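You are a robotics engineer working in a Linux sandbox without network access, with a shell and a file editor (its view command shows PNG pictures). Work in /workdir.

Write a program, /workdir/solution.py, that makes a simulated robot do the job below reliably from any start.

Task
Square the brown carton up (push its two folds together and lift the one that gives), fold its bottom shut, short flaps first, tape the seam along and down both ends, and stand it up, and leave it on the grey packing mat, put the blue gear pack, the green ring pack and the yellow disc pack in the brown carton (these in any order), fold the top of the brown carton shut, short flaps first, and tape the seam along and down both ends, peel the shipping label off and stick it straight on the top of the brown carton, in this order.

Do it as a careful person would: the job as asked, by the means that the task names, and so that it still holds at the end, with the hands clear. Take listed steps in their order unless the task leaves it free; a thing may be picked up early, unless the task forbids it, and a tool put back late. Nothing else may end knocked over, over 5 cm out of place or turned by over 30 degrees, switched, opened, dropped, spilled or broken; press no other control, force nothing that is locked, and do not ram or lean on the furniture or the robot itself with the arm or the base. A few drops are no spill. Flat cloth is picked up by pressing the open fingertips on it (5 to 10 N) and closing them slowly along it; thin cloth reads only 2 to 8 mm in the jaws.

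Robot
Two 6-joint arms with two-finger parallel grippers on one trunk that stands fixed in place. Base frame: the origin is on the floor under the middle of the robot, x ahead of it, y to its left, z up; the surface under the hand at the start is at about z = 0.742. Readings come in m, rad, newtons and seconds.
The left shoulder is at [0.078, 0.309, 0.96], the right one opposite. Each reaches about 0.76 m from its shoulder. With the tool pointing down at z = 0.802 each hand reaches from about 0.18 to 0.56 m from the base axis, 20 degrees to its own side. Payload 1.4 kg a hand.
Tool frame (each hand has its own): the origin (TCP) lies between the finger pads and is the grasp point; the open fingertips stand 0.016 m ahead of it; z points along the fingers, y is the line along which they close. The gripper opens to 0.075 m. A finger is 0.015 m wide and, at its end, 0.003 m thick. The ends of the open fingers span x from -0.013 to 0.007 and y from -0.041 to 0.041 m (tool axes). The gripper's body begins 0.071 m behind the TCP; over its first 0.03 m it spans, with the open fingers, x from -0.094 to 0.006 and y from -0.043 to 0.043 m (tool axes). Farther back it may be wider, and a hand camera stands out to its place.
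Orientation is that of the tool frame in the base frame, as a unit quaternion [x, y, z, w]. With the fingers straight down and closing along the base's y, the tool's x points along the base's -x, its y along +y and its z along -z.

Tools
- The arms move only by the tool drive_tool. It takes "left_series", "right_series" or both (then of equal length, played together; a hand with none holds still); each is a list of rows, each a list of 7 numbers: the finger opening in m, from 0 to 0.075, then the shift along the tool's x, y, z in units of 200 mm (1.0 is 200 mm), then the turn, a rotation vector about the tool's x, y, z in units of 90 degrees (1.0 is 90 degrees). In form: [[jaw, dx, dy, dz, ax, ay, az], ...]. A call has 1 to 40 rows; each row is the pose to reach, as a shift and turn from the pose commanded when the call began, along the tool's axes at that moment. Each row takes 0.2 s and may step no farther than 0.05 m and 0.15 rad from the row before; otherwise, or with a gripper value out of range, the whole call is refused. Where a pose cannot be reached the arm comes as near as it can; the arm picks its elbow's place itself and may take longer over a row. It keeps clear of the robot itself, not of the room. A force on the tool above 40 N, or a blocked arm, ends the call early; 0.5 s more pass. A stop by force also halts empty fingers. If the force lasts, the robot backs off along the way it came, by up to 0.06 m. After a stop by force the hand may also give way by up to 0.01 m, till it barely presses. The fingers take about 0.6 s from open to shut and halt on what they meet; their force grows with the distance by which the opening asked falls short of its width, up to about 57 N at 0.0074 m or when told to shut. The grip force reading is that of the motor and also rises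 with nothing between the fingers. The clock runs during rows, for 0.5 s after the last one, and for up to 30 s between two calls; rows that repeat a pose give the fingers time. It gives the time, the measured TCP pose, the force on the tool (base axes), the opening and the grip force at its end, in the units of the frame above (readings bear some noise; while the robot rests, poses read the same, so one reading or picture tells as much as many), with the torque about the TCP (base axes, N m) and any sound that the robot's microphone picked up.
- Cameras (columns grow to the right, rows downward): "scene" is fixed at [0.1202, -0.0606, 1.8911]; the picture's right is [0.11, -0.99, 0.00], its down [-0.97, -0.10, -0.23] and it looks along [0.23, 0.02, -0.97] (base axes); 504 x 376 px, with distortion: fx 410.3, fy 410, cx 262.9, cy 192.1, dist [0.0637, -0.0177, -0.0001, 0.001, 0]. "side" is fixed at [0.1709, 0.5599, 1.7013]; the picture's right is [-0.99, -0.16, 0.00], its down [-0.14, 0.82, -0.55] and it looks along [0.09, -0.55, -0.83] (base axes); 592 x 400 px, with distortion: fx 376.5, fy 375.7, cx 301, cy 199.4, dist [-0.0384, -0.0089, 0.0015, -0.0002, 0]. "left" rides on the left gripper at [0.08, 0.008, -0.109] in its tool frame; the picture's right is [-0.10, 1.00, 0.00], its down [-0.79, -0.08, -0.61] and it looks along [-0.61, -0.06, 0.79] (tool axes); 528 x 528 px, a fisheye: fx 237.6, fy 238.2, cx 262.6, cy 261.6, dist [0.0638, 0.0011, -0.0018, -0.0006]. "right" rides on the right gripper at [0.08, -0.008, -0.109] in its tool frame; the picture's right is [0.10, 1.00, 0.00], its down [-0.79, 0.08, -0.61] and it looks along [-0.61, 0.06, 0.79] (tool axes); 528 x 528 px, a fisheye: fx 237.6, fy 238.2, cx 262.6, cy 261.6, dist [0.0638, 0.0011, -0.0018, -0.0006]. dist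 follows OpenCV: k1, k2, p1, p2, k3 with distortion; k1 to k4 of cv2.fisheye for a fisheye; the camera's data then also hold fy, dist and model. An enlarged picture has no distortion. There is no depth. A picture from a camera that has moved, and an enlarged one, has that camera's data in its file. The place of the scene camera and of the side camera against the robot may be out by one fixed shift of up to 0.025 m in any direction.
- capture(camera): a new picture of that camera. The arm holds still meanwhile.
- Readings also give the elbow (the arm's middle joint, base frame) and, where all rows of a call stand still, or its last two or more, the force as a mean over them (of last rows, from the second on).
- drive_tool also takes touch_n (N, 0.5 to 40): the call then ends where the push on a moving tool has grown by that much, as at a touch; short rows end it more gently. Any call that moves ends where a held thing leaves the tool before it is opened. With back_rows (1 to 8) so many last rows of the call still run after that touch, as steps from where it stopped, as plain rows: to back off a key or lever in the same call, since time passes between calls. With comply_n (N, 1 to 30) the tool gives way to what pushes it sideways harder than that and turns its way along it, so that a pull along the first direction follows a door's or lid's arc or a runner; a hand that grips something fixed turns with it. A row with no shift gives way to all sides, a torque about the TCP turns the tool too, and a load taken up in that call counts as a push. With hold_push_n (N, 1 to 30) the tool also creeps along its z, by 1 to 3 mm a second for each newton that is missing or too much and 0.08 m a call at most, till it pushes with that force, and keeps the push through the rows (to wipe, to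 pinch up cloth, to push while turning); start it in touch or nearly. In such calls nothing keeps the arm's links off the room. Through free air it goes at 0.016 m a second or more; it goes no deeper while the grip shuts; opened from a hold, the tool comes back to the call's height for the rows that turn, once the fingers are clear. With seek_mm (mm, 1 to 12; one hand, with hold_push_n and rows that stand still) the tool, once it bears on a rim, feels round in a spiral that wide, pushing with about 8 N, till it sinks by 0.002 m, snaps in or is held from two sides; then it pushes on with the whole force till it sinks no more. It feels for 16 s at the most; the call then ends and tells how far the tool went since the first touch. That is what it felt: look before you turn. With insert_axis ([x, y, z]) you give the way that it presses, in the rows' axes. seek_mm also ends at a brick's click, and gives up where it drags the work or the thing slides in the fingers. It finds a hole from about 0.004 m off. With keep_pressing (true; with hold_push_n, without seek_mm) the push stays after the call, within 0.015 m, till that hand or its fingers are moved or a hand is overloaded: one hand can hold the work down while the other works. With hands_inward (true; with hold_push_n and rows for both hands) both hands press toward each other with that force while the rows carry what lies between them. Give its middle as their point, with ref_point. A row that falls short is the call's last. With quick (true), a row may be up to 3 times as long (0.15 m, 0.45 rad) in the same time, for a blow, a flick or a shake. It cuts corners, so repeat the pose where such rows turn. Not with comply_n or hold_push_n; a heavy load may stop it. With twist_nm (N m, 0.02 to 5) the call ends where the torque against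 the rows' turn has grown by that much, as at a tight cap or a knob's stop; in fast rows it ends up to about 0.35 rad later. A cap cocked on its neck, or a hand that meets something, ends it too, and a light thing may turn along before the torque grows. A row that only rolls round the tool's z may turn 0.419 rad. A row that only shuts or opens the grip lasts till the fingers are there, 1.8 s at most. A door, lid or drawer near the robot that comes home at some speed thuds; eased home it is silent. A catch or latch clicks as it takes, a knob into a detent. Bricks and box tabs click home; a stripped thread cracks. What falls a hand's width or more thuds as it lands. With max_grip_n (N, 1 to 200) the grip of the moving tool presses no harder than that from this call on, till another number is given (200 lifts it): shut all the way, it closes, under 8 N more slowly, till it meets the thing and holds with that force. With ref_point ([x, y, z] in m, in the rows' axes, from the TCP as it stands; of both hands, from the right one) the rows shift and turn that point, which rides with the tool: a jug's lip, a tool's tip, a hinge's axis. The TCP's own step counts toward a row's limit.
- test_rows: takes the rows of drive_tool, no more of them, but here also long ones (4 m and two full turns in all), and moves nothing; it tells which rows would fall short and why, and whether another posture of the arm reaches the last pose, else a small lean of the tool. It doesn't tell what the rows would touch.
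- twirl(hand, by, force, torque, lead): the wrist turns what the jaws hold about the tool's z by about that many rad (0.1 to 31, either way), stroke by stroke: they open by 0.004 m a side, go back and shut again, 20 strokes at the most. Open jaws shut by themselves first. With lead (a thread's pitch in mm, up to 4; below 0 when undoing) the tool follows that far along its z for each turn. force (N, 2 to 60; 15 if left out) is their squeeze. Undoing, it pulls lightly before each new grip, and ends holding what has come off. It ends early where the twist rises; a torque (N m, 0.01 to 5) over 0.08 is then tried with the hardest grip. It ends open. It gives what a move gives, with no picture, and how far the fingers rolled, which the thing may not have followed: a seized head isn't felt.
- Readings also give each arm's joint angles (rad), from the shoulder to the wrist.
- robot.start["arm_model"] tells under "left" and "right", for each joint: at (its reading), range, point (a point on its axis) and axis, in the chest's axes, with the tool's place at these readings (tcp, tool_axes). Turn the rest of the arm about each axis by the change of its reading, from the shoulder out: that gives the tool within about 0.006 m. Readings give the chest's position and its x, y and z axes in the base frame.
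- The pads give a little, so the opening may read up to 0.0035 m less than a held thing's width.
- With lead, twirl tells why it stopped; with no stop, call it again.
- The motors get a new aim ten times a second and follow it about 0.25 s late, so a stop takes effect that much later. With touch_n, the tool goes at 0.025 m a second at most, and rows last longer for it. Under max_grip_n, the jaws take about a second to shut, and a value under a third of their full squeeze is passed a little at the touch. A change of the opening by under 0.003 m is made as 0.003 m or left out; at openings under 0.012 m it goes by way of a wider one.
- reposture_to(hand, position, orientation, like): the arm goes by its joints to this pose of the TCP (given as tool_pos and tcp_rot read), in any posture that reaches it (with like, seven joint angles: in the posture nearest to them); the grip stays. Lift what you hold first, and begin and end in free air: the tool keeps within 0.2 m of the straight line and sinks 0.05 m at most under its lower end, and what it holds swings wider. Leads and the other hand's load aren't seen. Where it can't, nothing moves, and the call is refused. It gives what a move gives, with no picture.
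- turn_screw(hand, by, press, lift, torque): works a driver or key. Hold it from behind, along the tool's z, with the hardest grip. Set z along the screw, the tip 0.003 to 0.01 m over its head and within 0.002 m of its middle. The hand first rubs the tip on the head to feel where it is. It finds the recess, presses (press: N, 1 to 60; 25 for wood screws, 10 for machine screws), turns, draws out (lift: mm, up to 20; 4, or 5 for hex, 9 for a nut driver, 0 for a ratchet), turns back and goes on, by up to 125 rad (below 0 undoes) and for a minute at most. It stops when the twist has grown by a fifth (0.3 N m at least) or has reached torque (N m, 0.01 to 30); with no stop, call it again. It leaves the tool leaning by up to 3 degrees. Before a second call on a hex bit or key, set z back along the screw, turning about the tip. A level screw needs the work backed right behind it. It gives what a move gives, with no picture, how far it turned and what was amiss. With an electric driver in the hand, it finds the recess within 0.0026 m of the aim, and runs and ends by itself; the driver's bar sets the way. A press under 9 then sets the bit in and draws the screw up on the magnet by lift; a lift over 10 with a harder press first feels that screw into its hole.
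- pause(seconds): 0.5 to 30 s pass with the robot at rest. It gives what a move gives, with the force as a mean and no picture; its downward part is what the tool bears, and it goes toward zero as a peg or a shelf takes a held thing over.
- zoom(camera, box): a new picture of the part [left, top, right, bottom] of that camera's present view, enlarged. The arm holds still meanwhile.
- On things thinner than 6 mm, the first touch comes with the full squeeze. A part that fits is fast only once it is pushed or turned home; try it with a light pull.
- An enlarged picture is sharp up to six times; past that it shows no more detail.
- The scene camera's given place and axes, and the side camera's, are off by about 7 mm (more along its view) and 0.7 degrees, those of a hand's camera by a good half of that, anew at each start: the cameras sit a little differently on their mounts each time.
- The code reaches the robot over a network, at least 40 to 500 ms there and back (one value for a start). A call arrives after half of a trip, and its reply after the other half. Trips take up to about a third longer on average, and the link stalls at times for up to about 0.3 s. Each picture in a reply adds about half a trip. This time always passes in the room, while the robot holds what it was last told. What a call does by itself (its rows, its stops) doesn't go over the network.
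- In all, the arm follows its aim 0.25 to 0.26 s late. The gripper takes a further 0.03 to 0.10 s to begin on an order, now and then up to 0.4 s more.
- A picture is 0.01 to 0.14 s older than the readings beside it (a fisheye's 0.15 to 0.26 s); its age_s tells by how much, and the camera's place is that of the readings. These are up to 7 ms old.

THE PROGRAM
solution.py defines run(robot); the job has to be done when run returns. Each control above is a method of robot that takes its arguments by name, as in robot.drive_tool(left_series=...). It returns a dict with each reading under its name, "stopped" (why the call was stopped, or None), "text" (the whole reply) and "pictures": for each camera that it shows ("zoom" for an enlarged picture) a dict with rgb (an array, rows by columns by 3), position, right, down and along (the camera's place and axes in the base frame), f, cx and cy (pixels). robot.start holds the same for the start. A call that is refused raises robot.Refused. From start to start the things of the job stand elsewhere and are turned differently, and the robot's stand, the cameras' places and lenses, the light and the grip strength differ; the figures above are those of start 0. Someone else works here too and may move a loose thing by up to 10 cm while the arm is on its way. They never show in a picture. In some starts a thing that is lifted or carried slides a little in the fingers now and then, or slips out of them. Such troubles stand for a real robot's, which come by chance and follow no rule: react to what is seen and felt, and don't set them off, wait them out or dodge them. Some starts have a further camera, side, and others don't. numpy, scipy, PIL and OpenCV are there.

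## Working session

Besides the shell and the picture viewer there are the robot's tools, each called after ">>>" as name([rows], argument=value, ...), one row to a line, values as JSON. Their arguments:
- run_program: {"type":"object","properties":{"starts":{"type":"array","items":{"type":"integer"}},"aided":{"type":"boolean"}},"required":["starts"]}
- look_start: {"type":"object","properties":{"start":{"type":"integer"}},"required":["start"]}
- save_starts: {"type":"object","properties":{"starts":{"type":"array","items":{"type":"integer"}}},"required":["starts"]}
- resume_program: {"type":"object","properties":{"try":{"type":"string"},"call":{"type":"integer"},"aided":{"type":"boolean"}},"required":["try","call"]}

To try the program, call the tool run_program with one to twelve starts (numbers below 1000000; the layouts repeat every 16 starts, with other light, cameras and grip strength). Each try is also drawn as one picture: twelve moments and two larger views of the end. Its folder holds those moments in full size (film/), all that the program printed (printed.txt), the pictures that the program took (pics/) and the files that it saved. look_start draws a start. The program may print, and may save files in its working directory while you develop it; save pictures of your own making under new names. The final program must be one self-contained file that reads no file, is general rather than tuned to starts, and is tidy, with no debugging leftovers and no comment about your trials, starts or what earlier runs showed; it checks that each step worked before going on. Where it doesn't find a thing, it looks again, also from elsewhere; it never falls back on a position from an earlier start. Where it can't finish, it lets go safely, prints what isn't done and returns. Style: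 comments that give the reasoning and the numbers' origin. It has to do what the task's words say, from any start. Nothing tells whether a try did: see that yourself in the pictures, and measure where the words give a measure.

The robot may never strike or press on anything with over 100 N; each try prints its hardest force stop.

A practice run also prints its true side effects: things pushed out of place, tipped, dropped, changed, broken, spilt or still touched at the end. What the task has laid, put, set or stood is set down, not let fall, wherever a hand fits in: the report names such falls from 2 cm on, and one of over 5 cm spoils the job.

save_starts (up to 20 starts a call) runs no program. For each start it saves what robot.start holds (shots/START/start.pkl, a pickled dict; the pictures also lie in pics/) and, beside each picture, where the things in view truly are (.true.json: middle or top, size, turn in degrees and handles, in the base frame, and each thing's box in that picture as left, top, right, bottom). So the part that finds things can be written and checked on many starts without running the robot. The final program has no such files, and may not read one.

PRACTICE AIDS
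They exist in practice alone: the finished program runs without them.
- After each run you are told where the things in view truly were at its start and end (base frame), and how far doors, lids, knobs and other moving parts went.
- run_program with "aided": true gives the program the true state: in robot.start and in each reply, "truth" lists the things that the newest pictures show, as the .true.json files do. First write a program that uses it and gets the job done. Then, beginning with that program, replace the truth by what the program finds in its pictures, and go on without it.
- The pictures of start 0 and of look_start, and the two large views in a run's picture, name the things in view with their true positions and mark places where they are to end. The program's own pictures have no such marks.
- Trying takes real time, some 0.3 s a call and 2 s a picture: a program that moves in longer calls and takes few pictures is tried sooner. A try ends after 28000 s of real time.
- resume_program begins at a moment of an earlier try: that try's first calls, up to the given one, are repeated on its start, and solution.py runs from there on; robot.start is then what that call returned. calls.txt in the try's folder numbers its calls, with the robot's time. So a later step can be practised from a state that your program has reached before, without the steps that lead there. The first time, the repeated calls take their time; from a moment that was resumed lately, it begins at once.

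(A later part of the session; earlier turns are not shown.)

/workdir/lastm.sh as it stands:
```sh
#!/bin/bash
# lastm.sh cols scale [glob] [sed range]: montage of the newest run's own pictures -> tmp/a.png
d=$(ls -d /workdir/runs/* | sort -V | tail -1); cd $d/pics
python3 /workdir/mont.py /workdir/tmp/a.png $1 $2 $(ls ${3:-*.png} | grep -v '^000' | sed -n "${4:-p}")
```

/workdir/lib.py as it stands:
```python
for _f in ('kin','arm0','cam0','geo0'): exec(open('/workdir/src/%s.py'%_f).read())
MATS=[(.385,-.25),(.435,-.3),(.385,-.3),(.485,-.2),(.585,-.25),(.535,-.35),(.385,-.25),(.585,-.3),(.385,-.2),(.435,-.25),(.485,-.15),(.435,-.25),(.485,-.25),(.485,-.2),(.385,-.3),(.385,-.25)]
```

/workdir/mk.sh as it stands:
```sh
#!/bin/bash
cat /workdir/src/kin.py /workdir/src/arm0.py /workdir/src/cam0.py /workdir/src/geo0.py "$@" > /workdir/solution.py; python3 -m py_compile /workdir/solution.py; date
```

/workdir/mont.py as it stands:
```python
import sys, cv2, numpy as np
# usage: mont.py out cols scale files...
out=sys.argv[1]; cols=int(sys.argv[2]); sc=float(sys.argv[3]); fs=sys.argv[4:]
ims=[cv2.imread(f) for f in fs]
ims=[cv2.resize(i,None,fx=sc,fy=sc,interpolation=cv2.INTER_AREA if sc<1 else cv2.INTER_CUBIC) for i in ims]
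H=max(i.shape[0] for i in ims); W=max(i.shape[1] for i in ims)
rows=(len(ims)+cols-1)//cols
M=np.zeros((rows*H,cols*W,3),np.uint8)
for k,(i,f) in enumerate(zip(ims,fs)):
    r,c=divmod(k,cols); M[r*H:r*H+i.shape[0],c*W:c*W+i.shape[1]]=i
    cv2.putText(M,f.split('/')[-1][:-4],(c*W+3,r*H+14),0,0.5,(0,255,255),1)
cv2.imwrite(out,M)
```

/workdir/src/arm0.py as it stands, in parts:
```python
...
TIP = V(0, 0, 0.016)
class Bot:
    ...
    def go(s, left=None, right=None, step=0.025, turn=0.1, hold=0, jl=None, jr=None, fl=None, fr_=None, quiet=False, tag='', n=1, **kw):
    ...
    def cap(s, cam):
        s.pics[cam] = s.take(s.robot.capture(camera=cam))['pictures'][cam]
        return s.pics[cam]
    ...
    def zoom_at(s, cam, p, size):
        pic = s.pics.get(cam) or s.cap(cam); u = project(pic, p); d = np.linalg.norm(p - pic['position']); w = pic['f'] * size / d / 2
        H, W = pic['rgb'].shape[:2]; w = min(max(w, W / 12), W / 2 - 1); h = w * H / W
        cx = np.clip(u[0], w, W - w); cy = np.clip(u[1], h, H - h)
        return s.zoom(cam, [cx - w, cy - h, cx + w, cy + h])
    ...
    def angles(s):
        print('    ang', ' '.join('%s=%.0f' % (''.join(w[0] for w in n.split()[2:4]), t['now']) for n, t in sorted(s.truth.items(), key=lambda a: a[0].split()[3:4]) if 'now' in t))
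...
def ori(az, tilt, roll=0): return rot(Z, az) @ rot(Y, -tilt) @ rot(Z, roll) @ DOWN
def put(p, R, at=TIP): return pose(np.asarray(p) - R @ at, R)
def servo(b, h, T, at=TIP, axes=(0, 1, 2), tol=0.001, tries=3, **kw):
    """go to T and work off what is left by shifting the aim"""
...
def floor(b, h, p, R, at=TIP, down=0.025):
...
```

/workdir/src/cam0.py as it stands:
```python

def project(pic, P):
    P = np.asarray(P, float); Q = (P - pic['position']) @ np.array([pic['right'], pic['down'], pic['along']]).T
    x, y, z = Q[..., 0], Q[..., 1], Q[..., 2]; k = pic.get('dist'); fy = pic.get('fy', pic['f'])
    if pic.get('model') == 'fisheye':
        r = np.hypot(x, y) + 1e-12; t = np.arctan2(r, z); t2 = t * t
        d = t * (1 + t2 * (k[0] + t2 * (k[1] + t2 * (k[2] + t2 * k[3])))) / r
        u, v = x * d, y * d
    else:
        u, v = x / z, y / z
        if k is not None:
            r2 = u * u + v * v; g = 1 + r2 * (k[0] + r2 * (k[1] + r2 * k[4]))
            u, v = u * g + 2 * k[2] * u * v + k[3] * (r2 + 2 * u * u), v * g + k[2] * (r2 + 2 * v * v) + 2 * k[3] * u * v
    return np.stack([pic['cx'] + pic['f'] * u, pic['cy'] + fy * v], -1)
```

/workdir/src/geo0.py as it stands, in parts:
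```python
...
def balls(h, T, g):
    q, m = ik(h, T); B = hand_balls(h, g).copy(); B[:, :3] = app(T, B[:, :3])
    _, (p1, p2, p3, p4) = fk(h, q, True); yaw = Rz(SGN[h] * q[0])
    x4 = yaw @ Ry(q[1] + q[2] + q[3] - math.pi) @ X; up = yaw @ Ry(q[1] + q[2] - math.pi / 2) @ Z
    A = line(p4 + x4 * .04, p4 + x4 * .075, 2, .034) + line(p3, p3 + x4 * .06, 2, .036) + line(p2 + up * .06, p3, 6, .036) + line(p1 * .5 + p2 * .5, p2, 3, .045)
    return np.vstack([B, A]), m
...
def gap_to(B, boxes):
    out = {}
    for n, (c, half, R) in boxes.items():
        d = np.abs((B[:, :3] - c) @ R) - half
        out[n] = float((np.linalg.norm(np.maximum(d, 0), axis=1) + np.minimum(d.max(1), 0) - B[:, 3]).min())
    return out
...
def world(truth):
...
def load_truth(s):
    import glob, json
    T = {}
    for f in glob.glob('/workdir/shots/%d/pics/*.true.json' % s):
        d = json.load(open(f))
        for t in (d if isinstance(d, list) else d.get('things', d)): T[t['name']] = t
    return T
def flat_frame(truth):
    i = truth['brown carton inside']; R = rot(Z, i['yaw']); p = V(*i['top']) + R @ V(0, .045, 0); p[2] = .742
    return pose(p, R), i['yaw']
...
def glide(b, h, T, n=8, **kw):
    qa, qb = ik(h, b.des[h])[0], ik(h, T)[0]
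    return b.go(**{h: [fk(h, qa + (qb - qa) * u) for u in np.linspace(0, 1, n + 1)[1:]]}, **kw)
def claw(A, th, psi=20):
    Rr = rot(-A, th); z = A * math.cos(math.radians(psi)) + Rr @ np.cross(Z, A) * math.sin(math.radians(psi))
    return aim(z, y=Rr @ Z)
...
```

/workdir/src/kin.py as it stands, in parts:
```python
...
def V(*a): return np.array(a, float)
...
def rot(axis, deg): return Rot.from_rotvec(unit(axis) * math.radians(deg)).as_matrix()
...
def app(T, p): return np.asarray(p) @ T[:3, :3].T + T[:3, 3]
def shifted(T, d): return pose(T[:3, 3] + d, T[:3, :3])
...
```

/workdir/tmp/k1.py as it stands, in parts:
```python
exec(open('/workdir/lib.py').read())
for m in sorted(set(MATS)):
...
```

>>> run_program(starts=[3], aided=true)

```text
start 3: the program ran to its end; ended at 65 s after 41 calls; force stops 0; side effects: pk carton left is still touched; picture: runs/039_start3/film.png
truly, at the start (base frame, m): brown carton middle [0.476, -0.088, 0.744], turned -76.0 degrees; grey packing mat top [0.485, -0.2, 0.742], turned -90.0 degrees; blue gear pack middle [0.498, 0.085, 0.754], turned -175.0 degrees; brown carton inside top [0.432, -0.099, 0.82], turned -76.0 degrees; green ring pack middle [0.328, 0.078, 0.755], turned 153.0 degrees; yellow disc pack middle [0.386, 0.29, 0.754], turned -104.0 degrees; shipping label middle [0.665, 0.059, 0.815], turned -75.0 degrees; brown carton left bottom flap middle [0.385, -0.074, 0.75], turned to 0.0 degrees (shut 90.0, open 0.0); brown carton front bottom flap middle [0.389, -0.109, 0.744], turned to 0.0 degrees (shut 90.0, open 0.0); brown carton left wall middle [0.467, -0.054, 0.75], turned to 2.0 degrees (shut 90.0, open 0.0); brown carton back bottom flap middle [0.425, -0.255, 0.753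], turned to 0.0 degrees (shut 90.0, open 0.0); brown carton back wall middle [0.511, -0.234, 0.753], turned to 178.0 degrees (shut 90.0, open 0.0); brown carton left top flap middle [0.55, -0.034, 0.75], turned to 0.0 degrees (shut 90.0, open 0.0); brown carton front top flap middle [0.562, -0.067, 0.744], turned to 0.0 degrees (shut 90.0, open 0.0); brown carton back top flap middle [0.597, -0.213, 0.753], turned to 0.0 degrees (shut 90.0, open 0.0); label feeder middle [0.723, 0.074, 0.777], turned -75.0 degrees
truly, at the end (base frame, m): brown carton middle [0.476, -0.089, 0.744], turned -77.0 degrees; grey packing mat top [0.485, -0.2, 0.742], turned -90.0 degrees; blue gear pack middle [0.498, 0.085, 0.754], turned -175.0 degrees; brown carton inside top [0.432, -0.099, 0.82], turned -77.0 degrees; green ring pack middle [0.328, 0.078, 0.755], turned 153.0 degrees; yellow disc pack middle [0.386, 0.29, 0.754], turned -104.0 degrees; shipping label middle [0.665, 0.059, 0.815], turned -75.0 degrees; brown carton left wall middle [0.468, -0.055, 0.75], turned to 2.0 degrees (shut 90.0, open 0.0); brown carton back wall middle [0.51, -0.235, 0.753], turned to 178.0 degrees (shut 90.0, open 0.0); brown carton back bottom flap middle [0.424, -0.255, 0.753], turned to 0.0 degrees (shut 90.0, open 0.0); brown carton left top flap middle [0.55, -0.035, 0.75], turned to 0.0 degrees (shut 90.0, open 0.0); brown carton left bottom flap middle [0.385, -0.074, 0.75], turned to 0.0 degrees (shut 90.0, open 0.0); brown carton front top flap middle [0.562, -0.068, 0.744], turned to 0.1 degrees (shut 90.0, open 0.0); brown carton front bottom flap middle [0.389, -0.109, 0.744], turned to 0.1 degrees (shut 90.0, open 0.0); brown carton back top flap middle [0.597, -0.214, 0.753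], turned to 0.0 degrees (shut 90.0, open 0.0); label feeder middle [0.723, 0.074, 0.777], turned -75.0 degrees
truly, parts that move: brown carton left bottom flap turns from 90 (shut) to 0 (open) degrees: 0 at the start, 0 to 0 on the way, 0 at the end; brown carton front bottom flap turns from 90 (shut) to 0 (open) degrees: 0 at the start, 0 to 0.1 on the way, 0.1 at the end; brown carton left wall turns from 90 (shut) to 0 (open) degrees: 2 at the start, 2 to 2 on the way, 2 at the end; brown carton back bottom flap turns from 90 (shut) to 0 (open) degrees: 0 at the start, 0 to 0 on the way, 0 at the end; brown carton back wall turns from 90 (shut) to 0 (open) degrees: 178 at the start, 178 to 178 on the way, 178 at the end; brown carton left top flap turns from 90 (shut) to 0 (open) degrees: 0 at the start, 0 to 0 on the way, 0 at the end; brown carton front top flap turns from 90 (shut) to 0 (open) degrees: 0 at the start, 0 to 0.1 on the way, 0.1 at the end; brown carton back top flap turns from 90 (shut) to 0 (open) degrees: 0 at the start, 0 to 0 on the way, 0 at the end
20 0.04 m0.60 table 19 bar 110 roll 112
t17.4  r [0.488 -0.238 0.772] e [28 2 6] [1 -6 0] push [-3 -0 -3] F [5 -0 4] g39.8
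     moved [-10.2   1.9   2.1]
0 0.04 m0.67 table 19 bar 103 roll 160
t25.2  r [0.489 -0.233 0.771] e [29 1 6] [0 -6 0] push [-3 0 -4] F [7 1 3] g39.8
     moved [-9.4  0.7  2. ]
-8 0.04 m0.63 table 20 bar 100 roll 169
t32.9  r [0.488 -0.245 0.773] e [28 1 7] [0 -6 1] push [-4 1 -4] F [7 0 5] g39.5
     moved [-9.1  1.3  2.5]
-14 0.04 m0.58 table 19 bar 95 feeder 170
t40.7  r [0.489 -0.243 0.773] e [29 1 7] [0 -7 0] push [-4 1 -3] F [7 0 3] g39.8
     moved [-9.6  2.   2.3]
-20 0.04 m0.53 table 18 bar 89 feeder 152
t48.4  r [0.487 -0.240 0.774] e [27 2 7] [1 -6 1] push [-4 1 -4] F [7 -0 5] g39.5
     moved [-10.4   2.4   2.1]
-26 0.04 m0.46 table 17 bar 82 feeder 135
t56.1  r [0.484 -0.238 0.774] e [24 2 8] [1 -6 1] push [-4 1 -4] F [6 1 5] g39.5
     moved [-12.6   2.8   2.1]
-26 0 m0.46 table 17 bar 82 feeder 135
t63.8  r [0.485 -0.236 0.771] e [25 4 5] [1 -6 1] push [-4 1 -3] F [8 0 5] g0.0
     moved [-14.1   5.2  -0.6]
    [0.432, -0.099, 0.82] -77.0
```

```bash
cd /workdir
cat > src/steps0.py <<'E'

def see(b, cam='scene', n=0):
    b.cap(cam); b.angles(); t = b.truth['brown carton']
    print('    carton', t['centre'], t['yaw'], t['tilt'], t['foot_top_z'], [(k[13], b.truth[k]['centre']) for k in ('brown carton left wall', 'brown carton right wall') if k in b.truth])
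def square(b):
    C, yaw = flat_frame(b.truth); P = lambda a, bb, z=0: app(C, V(a, bb, z)); A, B = C[:3, 0], C[:3, 1]
    RL = ori(yaw+90-28,45,-90); aL = V(0.006,-0.003,0.016)
    RR = ori(yaw+90+40,45,-90); aR = V(0.0,-0.039,0.016)
    b.go(left=put(P(0.015,-0.14,0.1),RL,aL), right=put(P(0.285,-0.03,0.08),RR,aR), jl=0, jr=0.075, quiet=True)
    zl = floor(b,'left',P(0.015,-0.145),RL,aL)-0.742
    b.go(left=put(P(0.015,-0.145,zl+0.025),RL,aL), quiet=True)
    servo(b,'left',put(P(0.015,-0.142,zl+0.0045),RL,aL),aL,axes=(2,),tol=0.001,quiet=True)
    b.go(left=shifted(b.des['left'],B*0.03),step=0.004,quiet=True)
    b.go(left=shifted(b.des['left'],V(0,0,-0.006)),fl=V(0,0,-8),n=4,hold=1,quiet=True)
    b.cap('scene'); C, yaw = flat_frame(b.truth); A, B = C[:3, 0], C[:3, 1]
    zr = floor(b,'right',P(0.285,-0.03),RR,aR)-0.742
    b.go(right=put(P(0.285,-0.03,zr+0.003),RR,aR), quiet=True)
    b.go(right=put(P(0.248,-0.03,zr+0.003),RR,aR),step=0.004,quiet=True)
    def arc(aa, **kw): b.go(right=[put(P(0.11,-0.03,0)+rot(B,-a)@A*(0.138-min(a,90)*0.0002)+Z*zr,RR,aR) for a in aa],quiet=True,**kw)
    arc(range(10,50,10),step=0.005); see(b)
    arc(range(50,145,10),step=0.008,hold=8); see(b)
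    arc(range(130,55,-10),step=0.01,hold=1); see(b)
    b.go(left=shifted(b.des['left'],Z*0.02-B*0.03),right=shifted(b.des['right'],A*0.03),fl=V(0,0,0),quiet=True)
E
sed -i 's#/workdir/src/geo0.py#/workdir/src/geo0.py /workdir/src/steps0.py#' mk.sh
cat > exp/e24.py <<'E'

def run(robot):
    b = Bot(robot); square(b); see(b)
    C, yaw = flat_frame(b.truth); A, B = C[:3, 0], C[:3, 1]
    c = app(C,V(0,0,0.078)); g=V(0,0,0.018)
    aL=V(-0.008,0,0.016); aR=V(0,-0.003,0.016); b.at['left']=aL; b.at['right']=aR
    RR=ori(yaw+180-25,45,-90); w=40
    L=lambda p,th,off: put(p-A*(0.1135+off),claw(A,w+th,26),aL)
    R=lambda p,th,off: put(p+A*(0.1135+off),RR,aR)
    b.go(left=shifted(b.des['left'],Z*0.06-A*0.2),right=R(c+g,0,0.03),jr=0,quiet=True)
    glide(b,'left',L(c+g+Z*0.05,0,0.05),jl=0.05,quiet=True)
    b.go(left=L(c+g,0,0.02),right=R(c+g,0,0.02),hold=1,quiet=True)
    b.go(left=L(c+g,0,-0.003),right=R(c+g,0,-0.003),step=0.005,hold=1,quiet=True)
    b.go(fl=A*6,fr_=-A*6,n=3,hold=2); see(b)
    for k in range(3):
        b.zoom_at('left',app(b.T['left'],TIP),0.12)
        b.go(left=shifted(b.des['left'],Z*0.01),right=shifted(b.des['right'],Z*0.01),step=0.004,hold=1); see(b)
E
./mk.sh exp/e24.py
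```

```text
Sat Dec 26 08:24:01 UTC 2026
```

>>> run_program(starts=[19], aided=true)

```text
start 19: the program ran to its end; ended at 72 s after 44 calls; force stops 0; side effects: pk carton right is still touched; pk carton left is still touched; picture: runs/040_start19/film.png
truly, at the start (base frame, m): brown carton middle [0.476, -0.088, 0.744], turned -76.0 degrees; grey packing mat top [0.485, -0.2, 0.742], turned -90.0 degrees; blue gear pack middle [0.498, 0.085, 0.754], turned -175.0 degrees; brown carton inside top [0.432, -0.099, 0.82], turned -76.0 degrees; green ring pack middle [0.328, 0.078, 0.755], turned 153.0 degrees; yellow disc pack middle [0.386, 0.29, 0.754], turned -104.0 degrees; shipping label middle [0.665, 0.059, 0.815], turned -75.0 degrees; brown carton left bottom flap middle [0.385, -0.074, 0.75], turned to 0.0 degrees (shut 90.0, open 0.0); brown carton front bottom flap middle [0.389, -0.109, 0.744], turned to 0.0 degrees (shut 90.0, open 0.0); brown carton left wall middle [0.467, -0.054, 0.75], turned to 2.0 degrees (shut 90.0, open 0.0); brown carton back bottom flap middle [0.425, -0.255, 0.753], turned to 0.0 degrees (shut 90.0, open 0.0); brown carton right bottom flap middle [0.437, -0.288, 0.746], turned to -0.0 degrees (shut 90.0, open 0.0); brown carton back wall middle [0.511, -0.234, 0.753], turned to 178.0 degrees (shut 90.0, open 0.0); brown carton left top flap middle [0.55, -0.034, 0.75], turned to 0.0 degrees (shut 90.0, open 0.0); brown carton front top flap middle [0.562, -0.067, 0.744], turned to 0.0 degrees (shut 90.0, open 0.0); brown carton right wall middle [0.519, -0.268, 0.746], turned to 2.0 degrees (shut 90.0, open 0.0)
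truly, at the end (base frame, m): brown carton middle [0.483, -0.083, 0.757], turned -77.0 degrees; grey packing mat top [0.485, -0.2, 0.742], turned -90.0 degrees; blue gear pack middle [0.498, 0.085, 0.754], turned -175.0 degrees; brown carton inside top [0.438, -0.083, 0.834], turned -77.0 degrees; green ring pack middle [0.328, 0.078, 0.755], turned 153.0 degrees; yellow disc pack middle [0.386, 0.29, 0.754], turned -104.0 degrees; shipping label middle [0.665, 0.059, 0.815], turned -75.0 degrees; brown carton right wall middle [0.508, -0.192, 0.849], turned to 81.5 degrees (shut 90.0, open 0.0); brown carton left wall middle [0.46, 0.024, 0.82], turned to 81.5 degrees (shut 90.0, open 0.0); brown carton right bottom flap middle [0.425, -0.21, 0.85], turned to -0.0 degrees (shut 90.0, open 0.0); brown carton left top flap middle [0.543, 0.042, 0.819], turned to 1.3 degrees (shut 90.0, open 0.0); brown carton left bottom flap middle [0.377, 0.006, 0.821], turned to -0.0 degrees (shut 90.0, open 0.0); brown carton right top flap middle [0.591, -0.173, 0.847], turned to -0.0 degrees (shut 90.0, open 0.0); brown carton back wall middle [0.485, -0.084, 0.911], turned to 98.5 degrees (shut 90.0, open 0.0); brown carton back bottom flap middle [0.399, -0.104, 0.913], turned to 0.0 degrees (shut 90.0, open 0.0); brown carton back top flap middle [0.572, -0.065, 0.91], turned to 0.0 degrees (shut 90.0, open 0.0)
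truly, parts that move: brown carton left bottom flap turns from 90 (shut) to 0 (open) degrees: 0 at the start, 0 to 0 on the way, -0 at the end; brown carton front bottom flap turns from 90 (shut) to 0 (open) degrees: 0 at the start, -0.1 to 0 on the way, -0.1 at the end; brown carton left wall turns from 90 (shut) to 0 (open) degrees: 2 at the start, 2 to 90.2 on the way, 81.5 at the end; brown carton back bottom flap turns from 90 (shut) to 0 (open) degrees: 0 at the start, 0 to 0 on the way, 0 at the end; brown carton right bottom flap turns from 90 (shut) to 0 (open) degrees: -0 at the start, -0 to -0 on the way, -0 at the end; brown carton back wall turns from 90 (shut) to 0 (open) degrees: 178 at the start, 45 to 178 on the way, 98.5 at the end; brown carton left top flap turns from 90 (shut) to 0 (open) degrees: 0 at the start, 0 to 1.3 on the way, 1.3 at the end; brown carton front top flap turns from 90 (shut) to 0 (open) degrees: 0 at the start, 0 to 0 on the way, 0 at the end
   floor left [0.7482 0.7453 0.7451] [-2.3  5.6  5.3] [ 1.4498 -1.0881 -2.5014]
   servo left [ 1.3 -1.2  0.8] [ 0.   0.  -3.8]
   floor right [0.7473 0.7406 0.7403] [-2.4 -0.5  3.9] [ 1.2455  0.4512 -2.0229]
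    ang lb=-0 fb=-0 bb=0 rb=-0 lt=0 ft=0 rt=-0 bt=0 lw=31 bw=149 rw=31
    carton [0.484, -0.088, 0.744] -77.0 0 [0.742, 0.745] [('l', [0.473, -0.042, 0.786]), ('r', [0.524, -0.259, 0.783])]
    ang lb=-0 fb=-0 bb=0 rb=-0 lt=0 ft=0 rt=-0 bt=0 lw=31 bw=45 rw=135
    carton [0.484, -0.088, 0.744] -77.0 0 [0.742, 0.745] [('l', [0.473, -0.042, 0.786]), ('r', [0.497, -0.144, 0.8])]
    ang lb=-0 fb=-0 bb=0 rb=-0 lt=0 ft=0 rt=-0 bt=-0 lw=85 bw=95 rw=85
    carton [0.484, -0.088, 0.744] -77.0 0 [0.742, 0.746] [('l', [0.46, 0.015, 0.821]), ('r', [0.511, -0.202, 0.82])]
    ang lb=-0 fb=-0 bb=0 rb=-0 lt=0 ft=0 rt=-0 bt=-0 lw=85 bw=95 rw=85
    carton [0.484, -0.088, 0.744] -77.0 0 [0.742, 0.746] [('l', [0.46, 0.015, 0.821]), ('r', [0.511, -0.202, 0.82])]
t64.8  l [0.457 0.039 0.840] e [1 2 2] [-0 0 0] push [3 -8 -1] F [-5 9 2] g50.3
t64.8  r [0.505 -0.207 0.843] e [-3 -3 -9] [-0 1 -0] push [-1 6 1] F [6 -8 0] g0.0
    ang lb=-0 fb=-0 bb=0 rb=-0 lt=1 ft=0 rt=-0 bt=-0 lw=90 bw=90 rw=90
    carton [0.485, -0.086, 0.744] -77.0 0 [0.742, 0.746] [('l', [0.46, 0.023, 0.821]), ('r', [0.509, -0.195, 0.821])]
t67.0  l [0.456 0.040 0.842] e [0 2 -6] [0 1 0] push [1 -6 0] F [1 6 -3] g50.3
t67.0  r [0.503 -0.206 0.850] e [-4 -2 -11] [-0 2 -0] push [-1 6 1] F [1 -6 -1] g0.0
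    ang lb=-0 fb=-0 bb=0 rb=-0 lt=1 ft=0 rt=-0 bt=-0 lw=88 bw=92 rw=88
    carton [0.483, -0.085, 0.747] -77.0 2 [0.741, 0.753] [('l', [0.459, 0.024, 0.82]), ('r', [0.508, -0.194, 0.828])]
t69.3  l [0.456 0.040 0.854] e [-0 2 -4] [0 1 0] push [2 -7 0] F [2 5 -3] g50.3
t69.3  r [0.505 -0.205 0.862] e [-3 -1 -9] [-1 2 -0] push [-1 6 1] F [1 -5 -2] g0.0
    ang lb=-0 fb=-0 bb=0 rb=-0 lt=1 ft=0 rt=-0 bt=-0 lw=84 bw=96 rw=84
    carton [0.483, -0.084, 0.753] -77.0 5 [0.741, 0.765] [('l', [0.46, 0.024, 0.82]), ('r', [0.509, -0.193, 0.84])]
t71.5  l [0.456 0.040 0.863] e [-0 2 -5] [0 1 0] push [2 -6 0] F [1 4 -3] g50.3
t71.5  r [0.504 -0.205 0.870] e [-4 -0 -11] [-0 2 -0] push [-1 5 2] F [1 -5 -2] g0.0
    ang lb=-0 fb=-0 bb=0 rb=-0 lt=1 ft=0 rt=-0 bt=0 lw=82 bw=98 rw=82
    carton [0.483, -0.083, 0.757] -77.0 7 [0.741, 0.774] [('l', [0.46, 0.024, 0.82]), ('r', [0.508, -0.192, 0.848])]
```

```bash
cd /workdir && ./lastm.sh 3 1.1 '*zoom.png'; tail -14 runs/040_start19/calls.txt | tr '\n' ';'
```

```text
31 59.6 s drive_tool;32 61.1 s drive_tool;33 63.1 s drive_tool;34 64.8 s drive_tool;35 65.0 s capture;36 65.4 s zoom;37 67.0 s drive_tool;38 67.3 s capture;39 67.6 s zoom;40 69.3 s drive_tool;41 69.5 s capture;42 69.8 s zoom;43 71.5 s drive_tool;44 71.7 s capture;
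```

View /workdir/tmp/a.png

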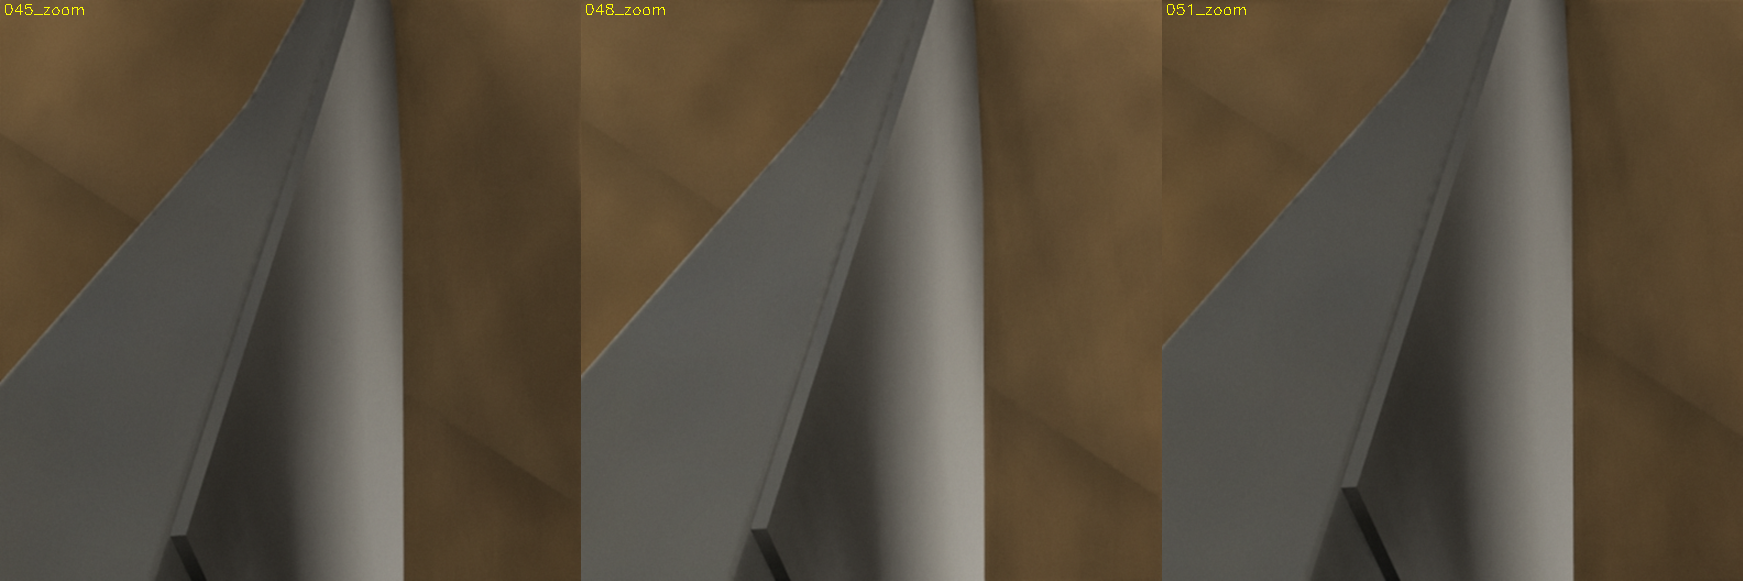

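```bash
cd /workdir && cat > tmp/k2.py <<'E'
exec(open('/workdir/lib.py').read())
def score(h,T,W,g=0.06):
    B,m=balls(h,T,g); dd=gap_to(B,W); k=min(dd,key=dd.get)
    return m,dd[k],k
for s,xc,yc,yaws in ((3,.485,-.086,(-77,)),(0,.44,-.21,(-80,-90,-100)),(5,.47,-.29,(-80,-90,-100)),(7,.51,-.24,(-80,-90,-100)),(10,.44,-.11,(-80,-90,-100))):
    t=load_truth(s); W=world(t)
    for yaw in yaws:
      A=rot(Z,yaw)@X; out=''
      for w,p0,p1 in ((45,0,0),(70,0,-10),(100,0,-25),(115,0,-30),(125,0,-40)):
            r=[score('left',put(V(xc,yc,z)-A*.1135,claw(A,w+th,p0+(p1-p0)*(th/90)**2)),W,0.05) for th,z in ((0,.855),(30,.92),(60,.92),(90,.88),(90,.815))]
            i=np.argmin([x[0] for x in r]); j=np.argmin([x[1] for x in r])
            out+=' | w%3d m%5.2f@%d %3.0f%s@%d'%(w,r[i][0],i,r[j][1]*1000,r[j][2][0],j)
      print(s,yaw,out)
E
python3 tmp/k2.py
```

```text
3 -77  | w 45 m-0.07@0  -7t@4 | w 70 m-0.21@4  -8b@4 | w100 m-0.15@4  -7b@4 | w115 m 0.05@4  -2t@4 | w125 m 0.11@0   8t@4
0 -80  | w 45 m 0.02@0 -31b@4 | w 70 m-0.11@4  -2b@4 | w100 m-0.05@4   2t@4 | w115 m 0.13@4  -7b@0 | w125 m 0.01@3  -7b@4
0 -90  | w 45 m 0.14@0  -7t@4 | w 70 m 0.03@4 -13b@4 | w100 m 0.10@4  -1y@0 | w115 m 0.22@3  -2t@4 | w125 m 0.12@3   8t@4
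0 -100  | w 45 m 0.24@3  -7t@4 | w 70 m 0.18@4 -30f@4 | w100 m 0.26@0 -16f@4 | w115 m 0.25@0  -2t@4 | w125 m 0.24@3   4y@0
5 -80  | w 45 m 0.27@0 -11g@4 | w 70 m 0.16@4  -5g@4 | w100 m 0.22@4   2t@4 | w115 m 0.13@3  -2t@4 | w125 m-0.02@3   1g@0
5 -90  | w 45 m 0.38@0  -7t@4 | w 70 m 0.32@4  -8g@4 | w100 m 0.35@4   2t@4 | w115 m 0.19@3  -2t@4 | w125 m 0.08@3   8t@4
5 -100  | w 45 m 0.19@4  -7t@4 | w 70 m 0.28@4  -3b@0 | w100 m 0.36@0 -17b@4 | w115 m 0.26@3  -2t@4 | w125 m 0.19@3   8t@4
7 -80  | w 45 m 0.27@0  -7t@4 | w 70 m 0.17@4 -18y@4 | w100 m 0.22@4 -17y@4 | w115 m 0.16@3  -4y@4 | w125 m 0.03@3   8t@4
7 -90  | w 45 m 0.40@0  -7t@4 | w 70 m 0.34@4 -18y@4 | w100 m 0.38@4 -17y@4 | w115 m 0.23@3 -19y@4 | w125 m 0.14@3 -10y@4
7 -100  | w 45 m 0.08@4  -7t@4 | w 70 m 0.17@4  -0y@4 | w100 m 0.25@0 -13y@4 | w115 m 0.24@1 -12y@4 | w125 m 0.21@0  -8y@4
10 -80  | w 45 m-0.15@0 -15g@4 | w 70 m-0.29@4   2b@0 | w100 m-0.23@4 -12b@4 | w115 m-0.04@4  -9g@0 | w125 m 0.03@0  -7g@4
10 -90  | w 45 m 0.01@0 -16g@4 | w 70 m-0.15@4 -11g@4 | w100 m-0.04@4 -23b@4 | w115 m 0.14@2 -20b@4 | w125 m 0.19@1   2g@0
10 -100  | w 45 m 0.05@3  -7t@4 | w 70 m-0.06@4 -14g@4 | w100 m 0.06@0 -11b@0 | w115 m 0.06@0 -16b@4 | w125 m 0.05@0 -18b@4
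```

```bash
cd /workdir && sed -n '24,31p' runs/040_start19/calls.txt | tr '\n' ';'; cat > exp/e25.py <<'E'

def run(robot):
    b = Bot(robot); see(b)
    C, yaw = flat_frame(b.truth); A, B = C[:3, 0], C[:3, 1]
    aL=V(0.006,0.003,0.016); aR=V(0.006,-0.003,0.016); b.at['left']=aL; b.at['right']=aR
    RR=ori(yaw+180-25,45,-90); RL=ori(yaw+25,45,90)
    L=lambda p,off: put(p-A*(0.1135+off),RL,aL)
    R=lambda p,off: put(p+A*(0.1135+off),RR,aR)
    p=app(C,V(0,-0.032,0.035)); E=app(C,V(0,0.124,0))
    b.go(left=shifted(b.des['left'],Z*0.06-A*0.2),right=R(p+Z*0.04,0.04),jr=0,quiet=True)
    glide(b,'left',L(p+Z*0.05,0.03),quiet=True)
    b.go(left=L(p,0.015),right=R(p,0.015),hold=1,quiet=True)
    b.go(left=L(p,-0.003),right=R(p,-0.003),step=0.005,hold=1,quiet=True)
    b.go(fl=A*3,fr_=-A*3,n=3,hold=2); see(b)
    def at(t): return E+rot(-A,t)@(p-E)-B*0.12*t/90
    for ths in ((10,20),(30,45),(60,70),(80,90)):
        b.go(left=[L(at(t),-0.003) for t in ths],right=[R(at(t),-0.003) for t in ths],step=0.008,hold=1); see(b); b.cap('side')
E
./mk.sh exp/e25.py
```

```text
24 45.1 s drive_tool;25 45.4 s capture;26 51.2 s drive_tool;27 51.5 s capture;28 52.7 s drive_tool;29 53.0 s capture;30 55.6 s drive_tool;31 59.6 s drive_tool;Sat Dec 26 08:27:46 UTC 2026
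```

```bash
cd /workdir && ls && cat exp/e25.py && cat src/steps0.py
```

```text
__pycache__
exp
lastm.sh
lib.py
mk.sh
mont.py
pics
rect.py
runs
shots
solution.py
src
start0
tmp

def run(robot):
    b = Bot(robot); see(b)
    C, yaw = flat_frame(b.truth); A, B = C[:3, 0], C[:3, 1]
    aL=V(0.006,0.003,0.016); aR=V(0.006,-0.003,0.016); b.at['left']=aL; b.at['right']=aR
    RR=ori(yaw+180-25,45,-90); RL=ori(yaw+25,45,90)
    L=lambda p,off: put(p-A*(0.1135+off),RL,aL)
    R=lambda p,off: put(p+A*(0.1135+off),RR,aR)
    p=app(C,V(0,-0.032,0.035)); E=app(C,V(0,0.124,0))
    b.go(left=shifted(b.des['left'],Z*0.06-A*0.2),right=R(p+Z*0.04,0.04),jr=0,quiet=True)
    glide(b,'left',L(p+Z*0.05,0.03),quiet=True)
    b.go(left=L(p,0.015),right=R(p,0.015),hold=1,quiet=True)
    b.go(left=L(p,-0.003),right=R(p,-0.003),step=0.005,hold=1,quiet=True)
    b.go(fl=A*3,fr_=-A*3,n=3,hold=2); see(b)
    def at(t): return E+rot(-A,t)@(p-E)-B*0.12*t/90
    for ths in ((10,20),(30,45),(60,70),(80,90)):
        b.go(left=[L(at(t),-0.003) for t in ths],right=[R(at(t),-0.003) for t in ths],step=0.008,hold=1); see(b); b.cap('side')

def see(b, cam='scene', n=0):
    b.cap(cam); b.angles(); t = b.truth['brown carton']
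    print('    carton', t['centre'], t['yaw'], t['tilt'], t['foot_top_z'], [(k[13], b.truth[k]['centre']) for k in ('brown carton left wall', 'brown carton right wall') if k in b.truth])
def square(b):
    C, yaw = flat_frame(b.truth); P = lambda a, bb, z=0: app(C, V(a, bb, z)); A, B = C[:3, 0], C[:3, 1]
    RL = ori(yaw+90-28,45,-90); aL = V(0.006,-0.003,0.016)
    RR = ori(yaw+90+40,45,-90); aR = V(0.0,-0.039,0.016)
    b.go(left=put(P(0.015,-0.14,0.1),RL,aL), right=put(P(0.285,-0.03,0.08),RR,aR), jl=0, jr=0.075, quiet=True)
    zl = floor(b,'left',P(0.015,-0.145),RL,aL)-0.742
    b.go(left=put(P(0.015,-0.145,zl+0.025),RL,aL), quiet=True)
    servo(b,'left',put(P(0.015,-0.142,zl+0.0045),RL,aL),aL,axes=(2,),tol=0.001,quiet=True)
    b.go(left=shifted(b.des['left'],B*0.03),step=0.004,quiet=True)
    b.go(left=shifted(b.des['left'],V(0,0,-0.006)),fl=V(0,0,-8),n=4,hold=1,quiet=True)
    b.cap('scene'); C, yaw = flat_frame(b.truth); A, B = C[:3, 0], C[:3, 1]
    zr = floor(b,'right',P(0.285,-0.03),RR,aR)-0.742
    b.go(right=put(P(0.285,-0.03,zr+0.003),RR,aR), quiet=True)
    b.go(right=put(P(0.248,-0.03,zr+0.003),RR,aR),step=0.004,quiet=True)
    def arc(aa, **kw): b.go(right=[put(P(0.11,-0.03,0)+rot(B,-a)@A*(0.138-min(a,90)*0.0002)+Z*zr,RR,aR) for a in aa],quiet=True,**kw)
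    arc(range(10,50,10),step=0.005); see(b)
    arc(range(50,145,10),step=0.008,hold=8); see(b)
    arc(range(130,55,-10),step=0.01,hold=1); see(b)
    b.go(left=shifted(b.des['left'],Z*0.02-B*0.03),right=shifted(b.des['right'],A*0.03),fl=V(0,0,0),quiet=True)
```

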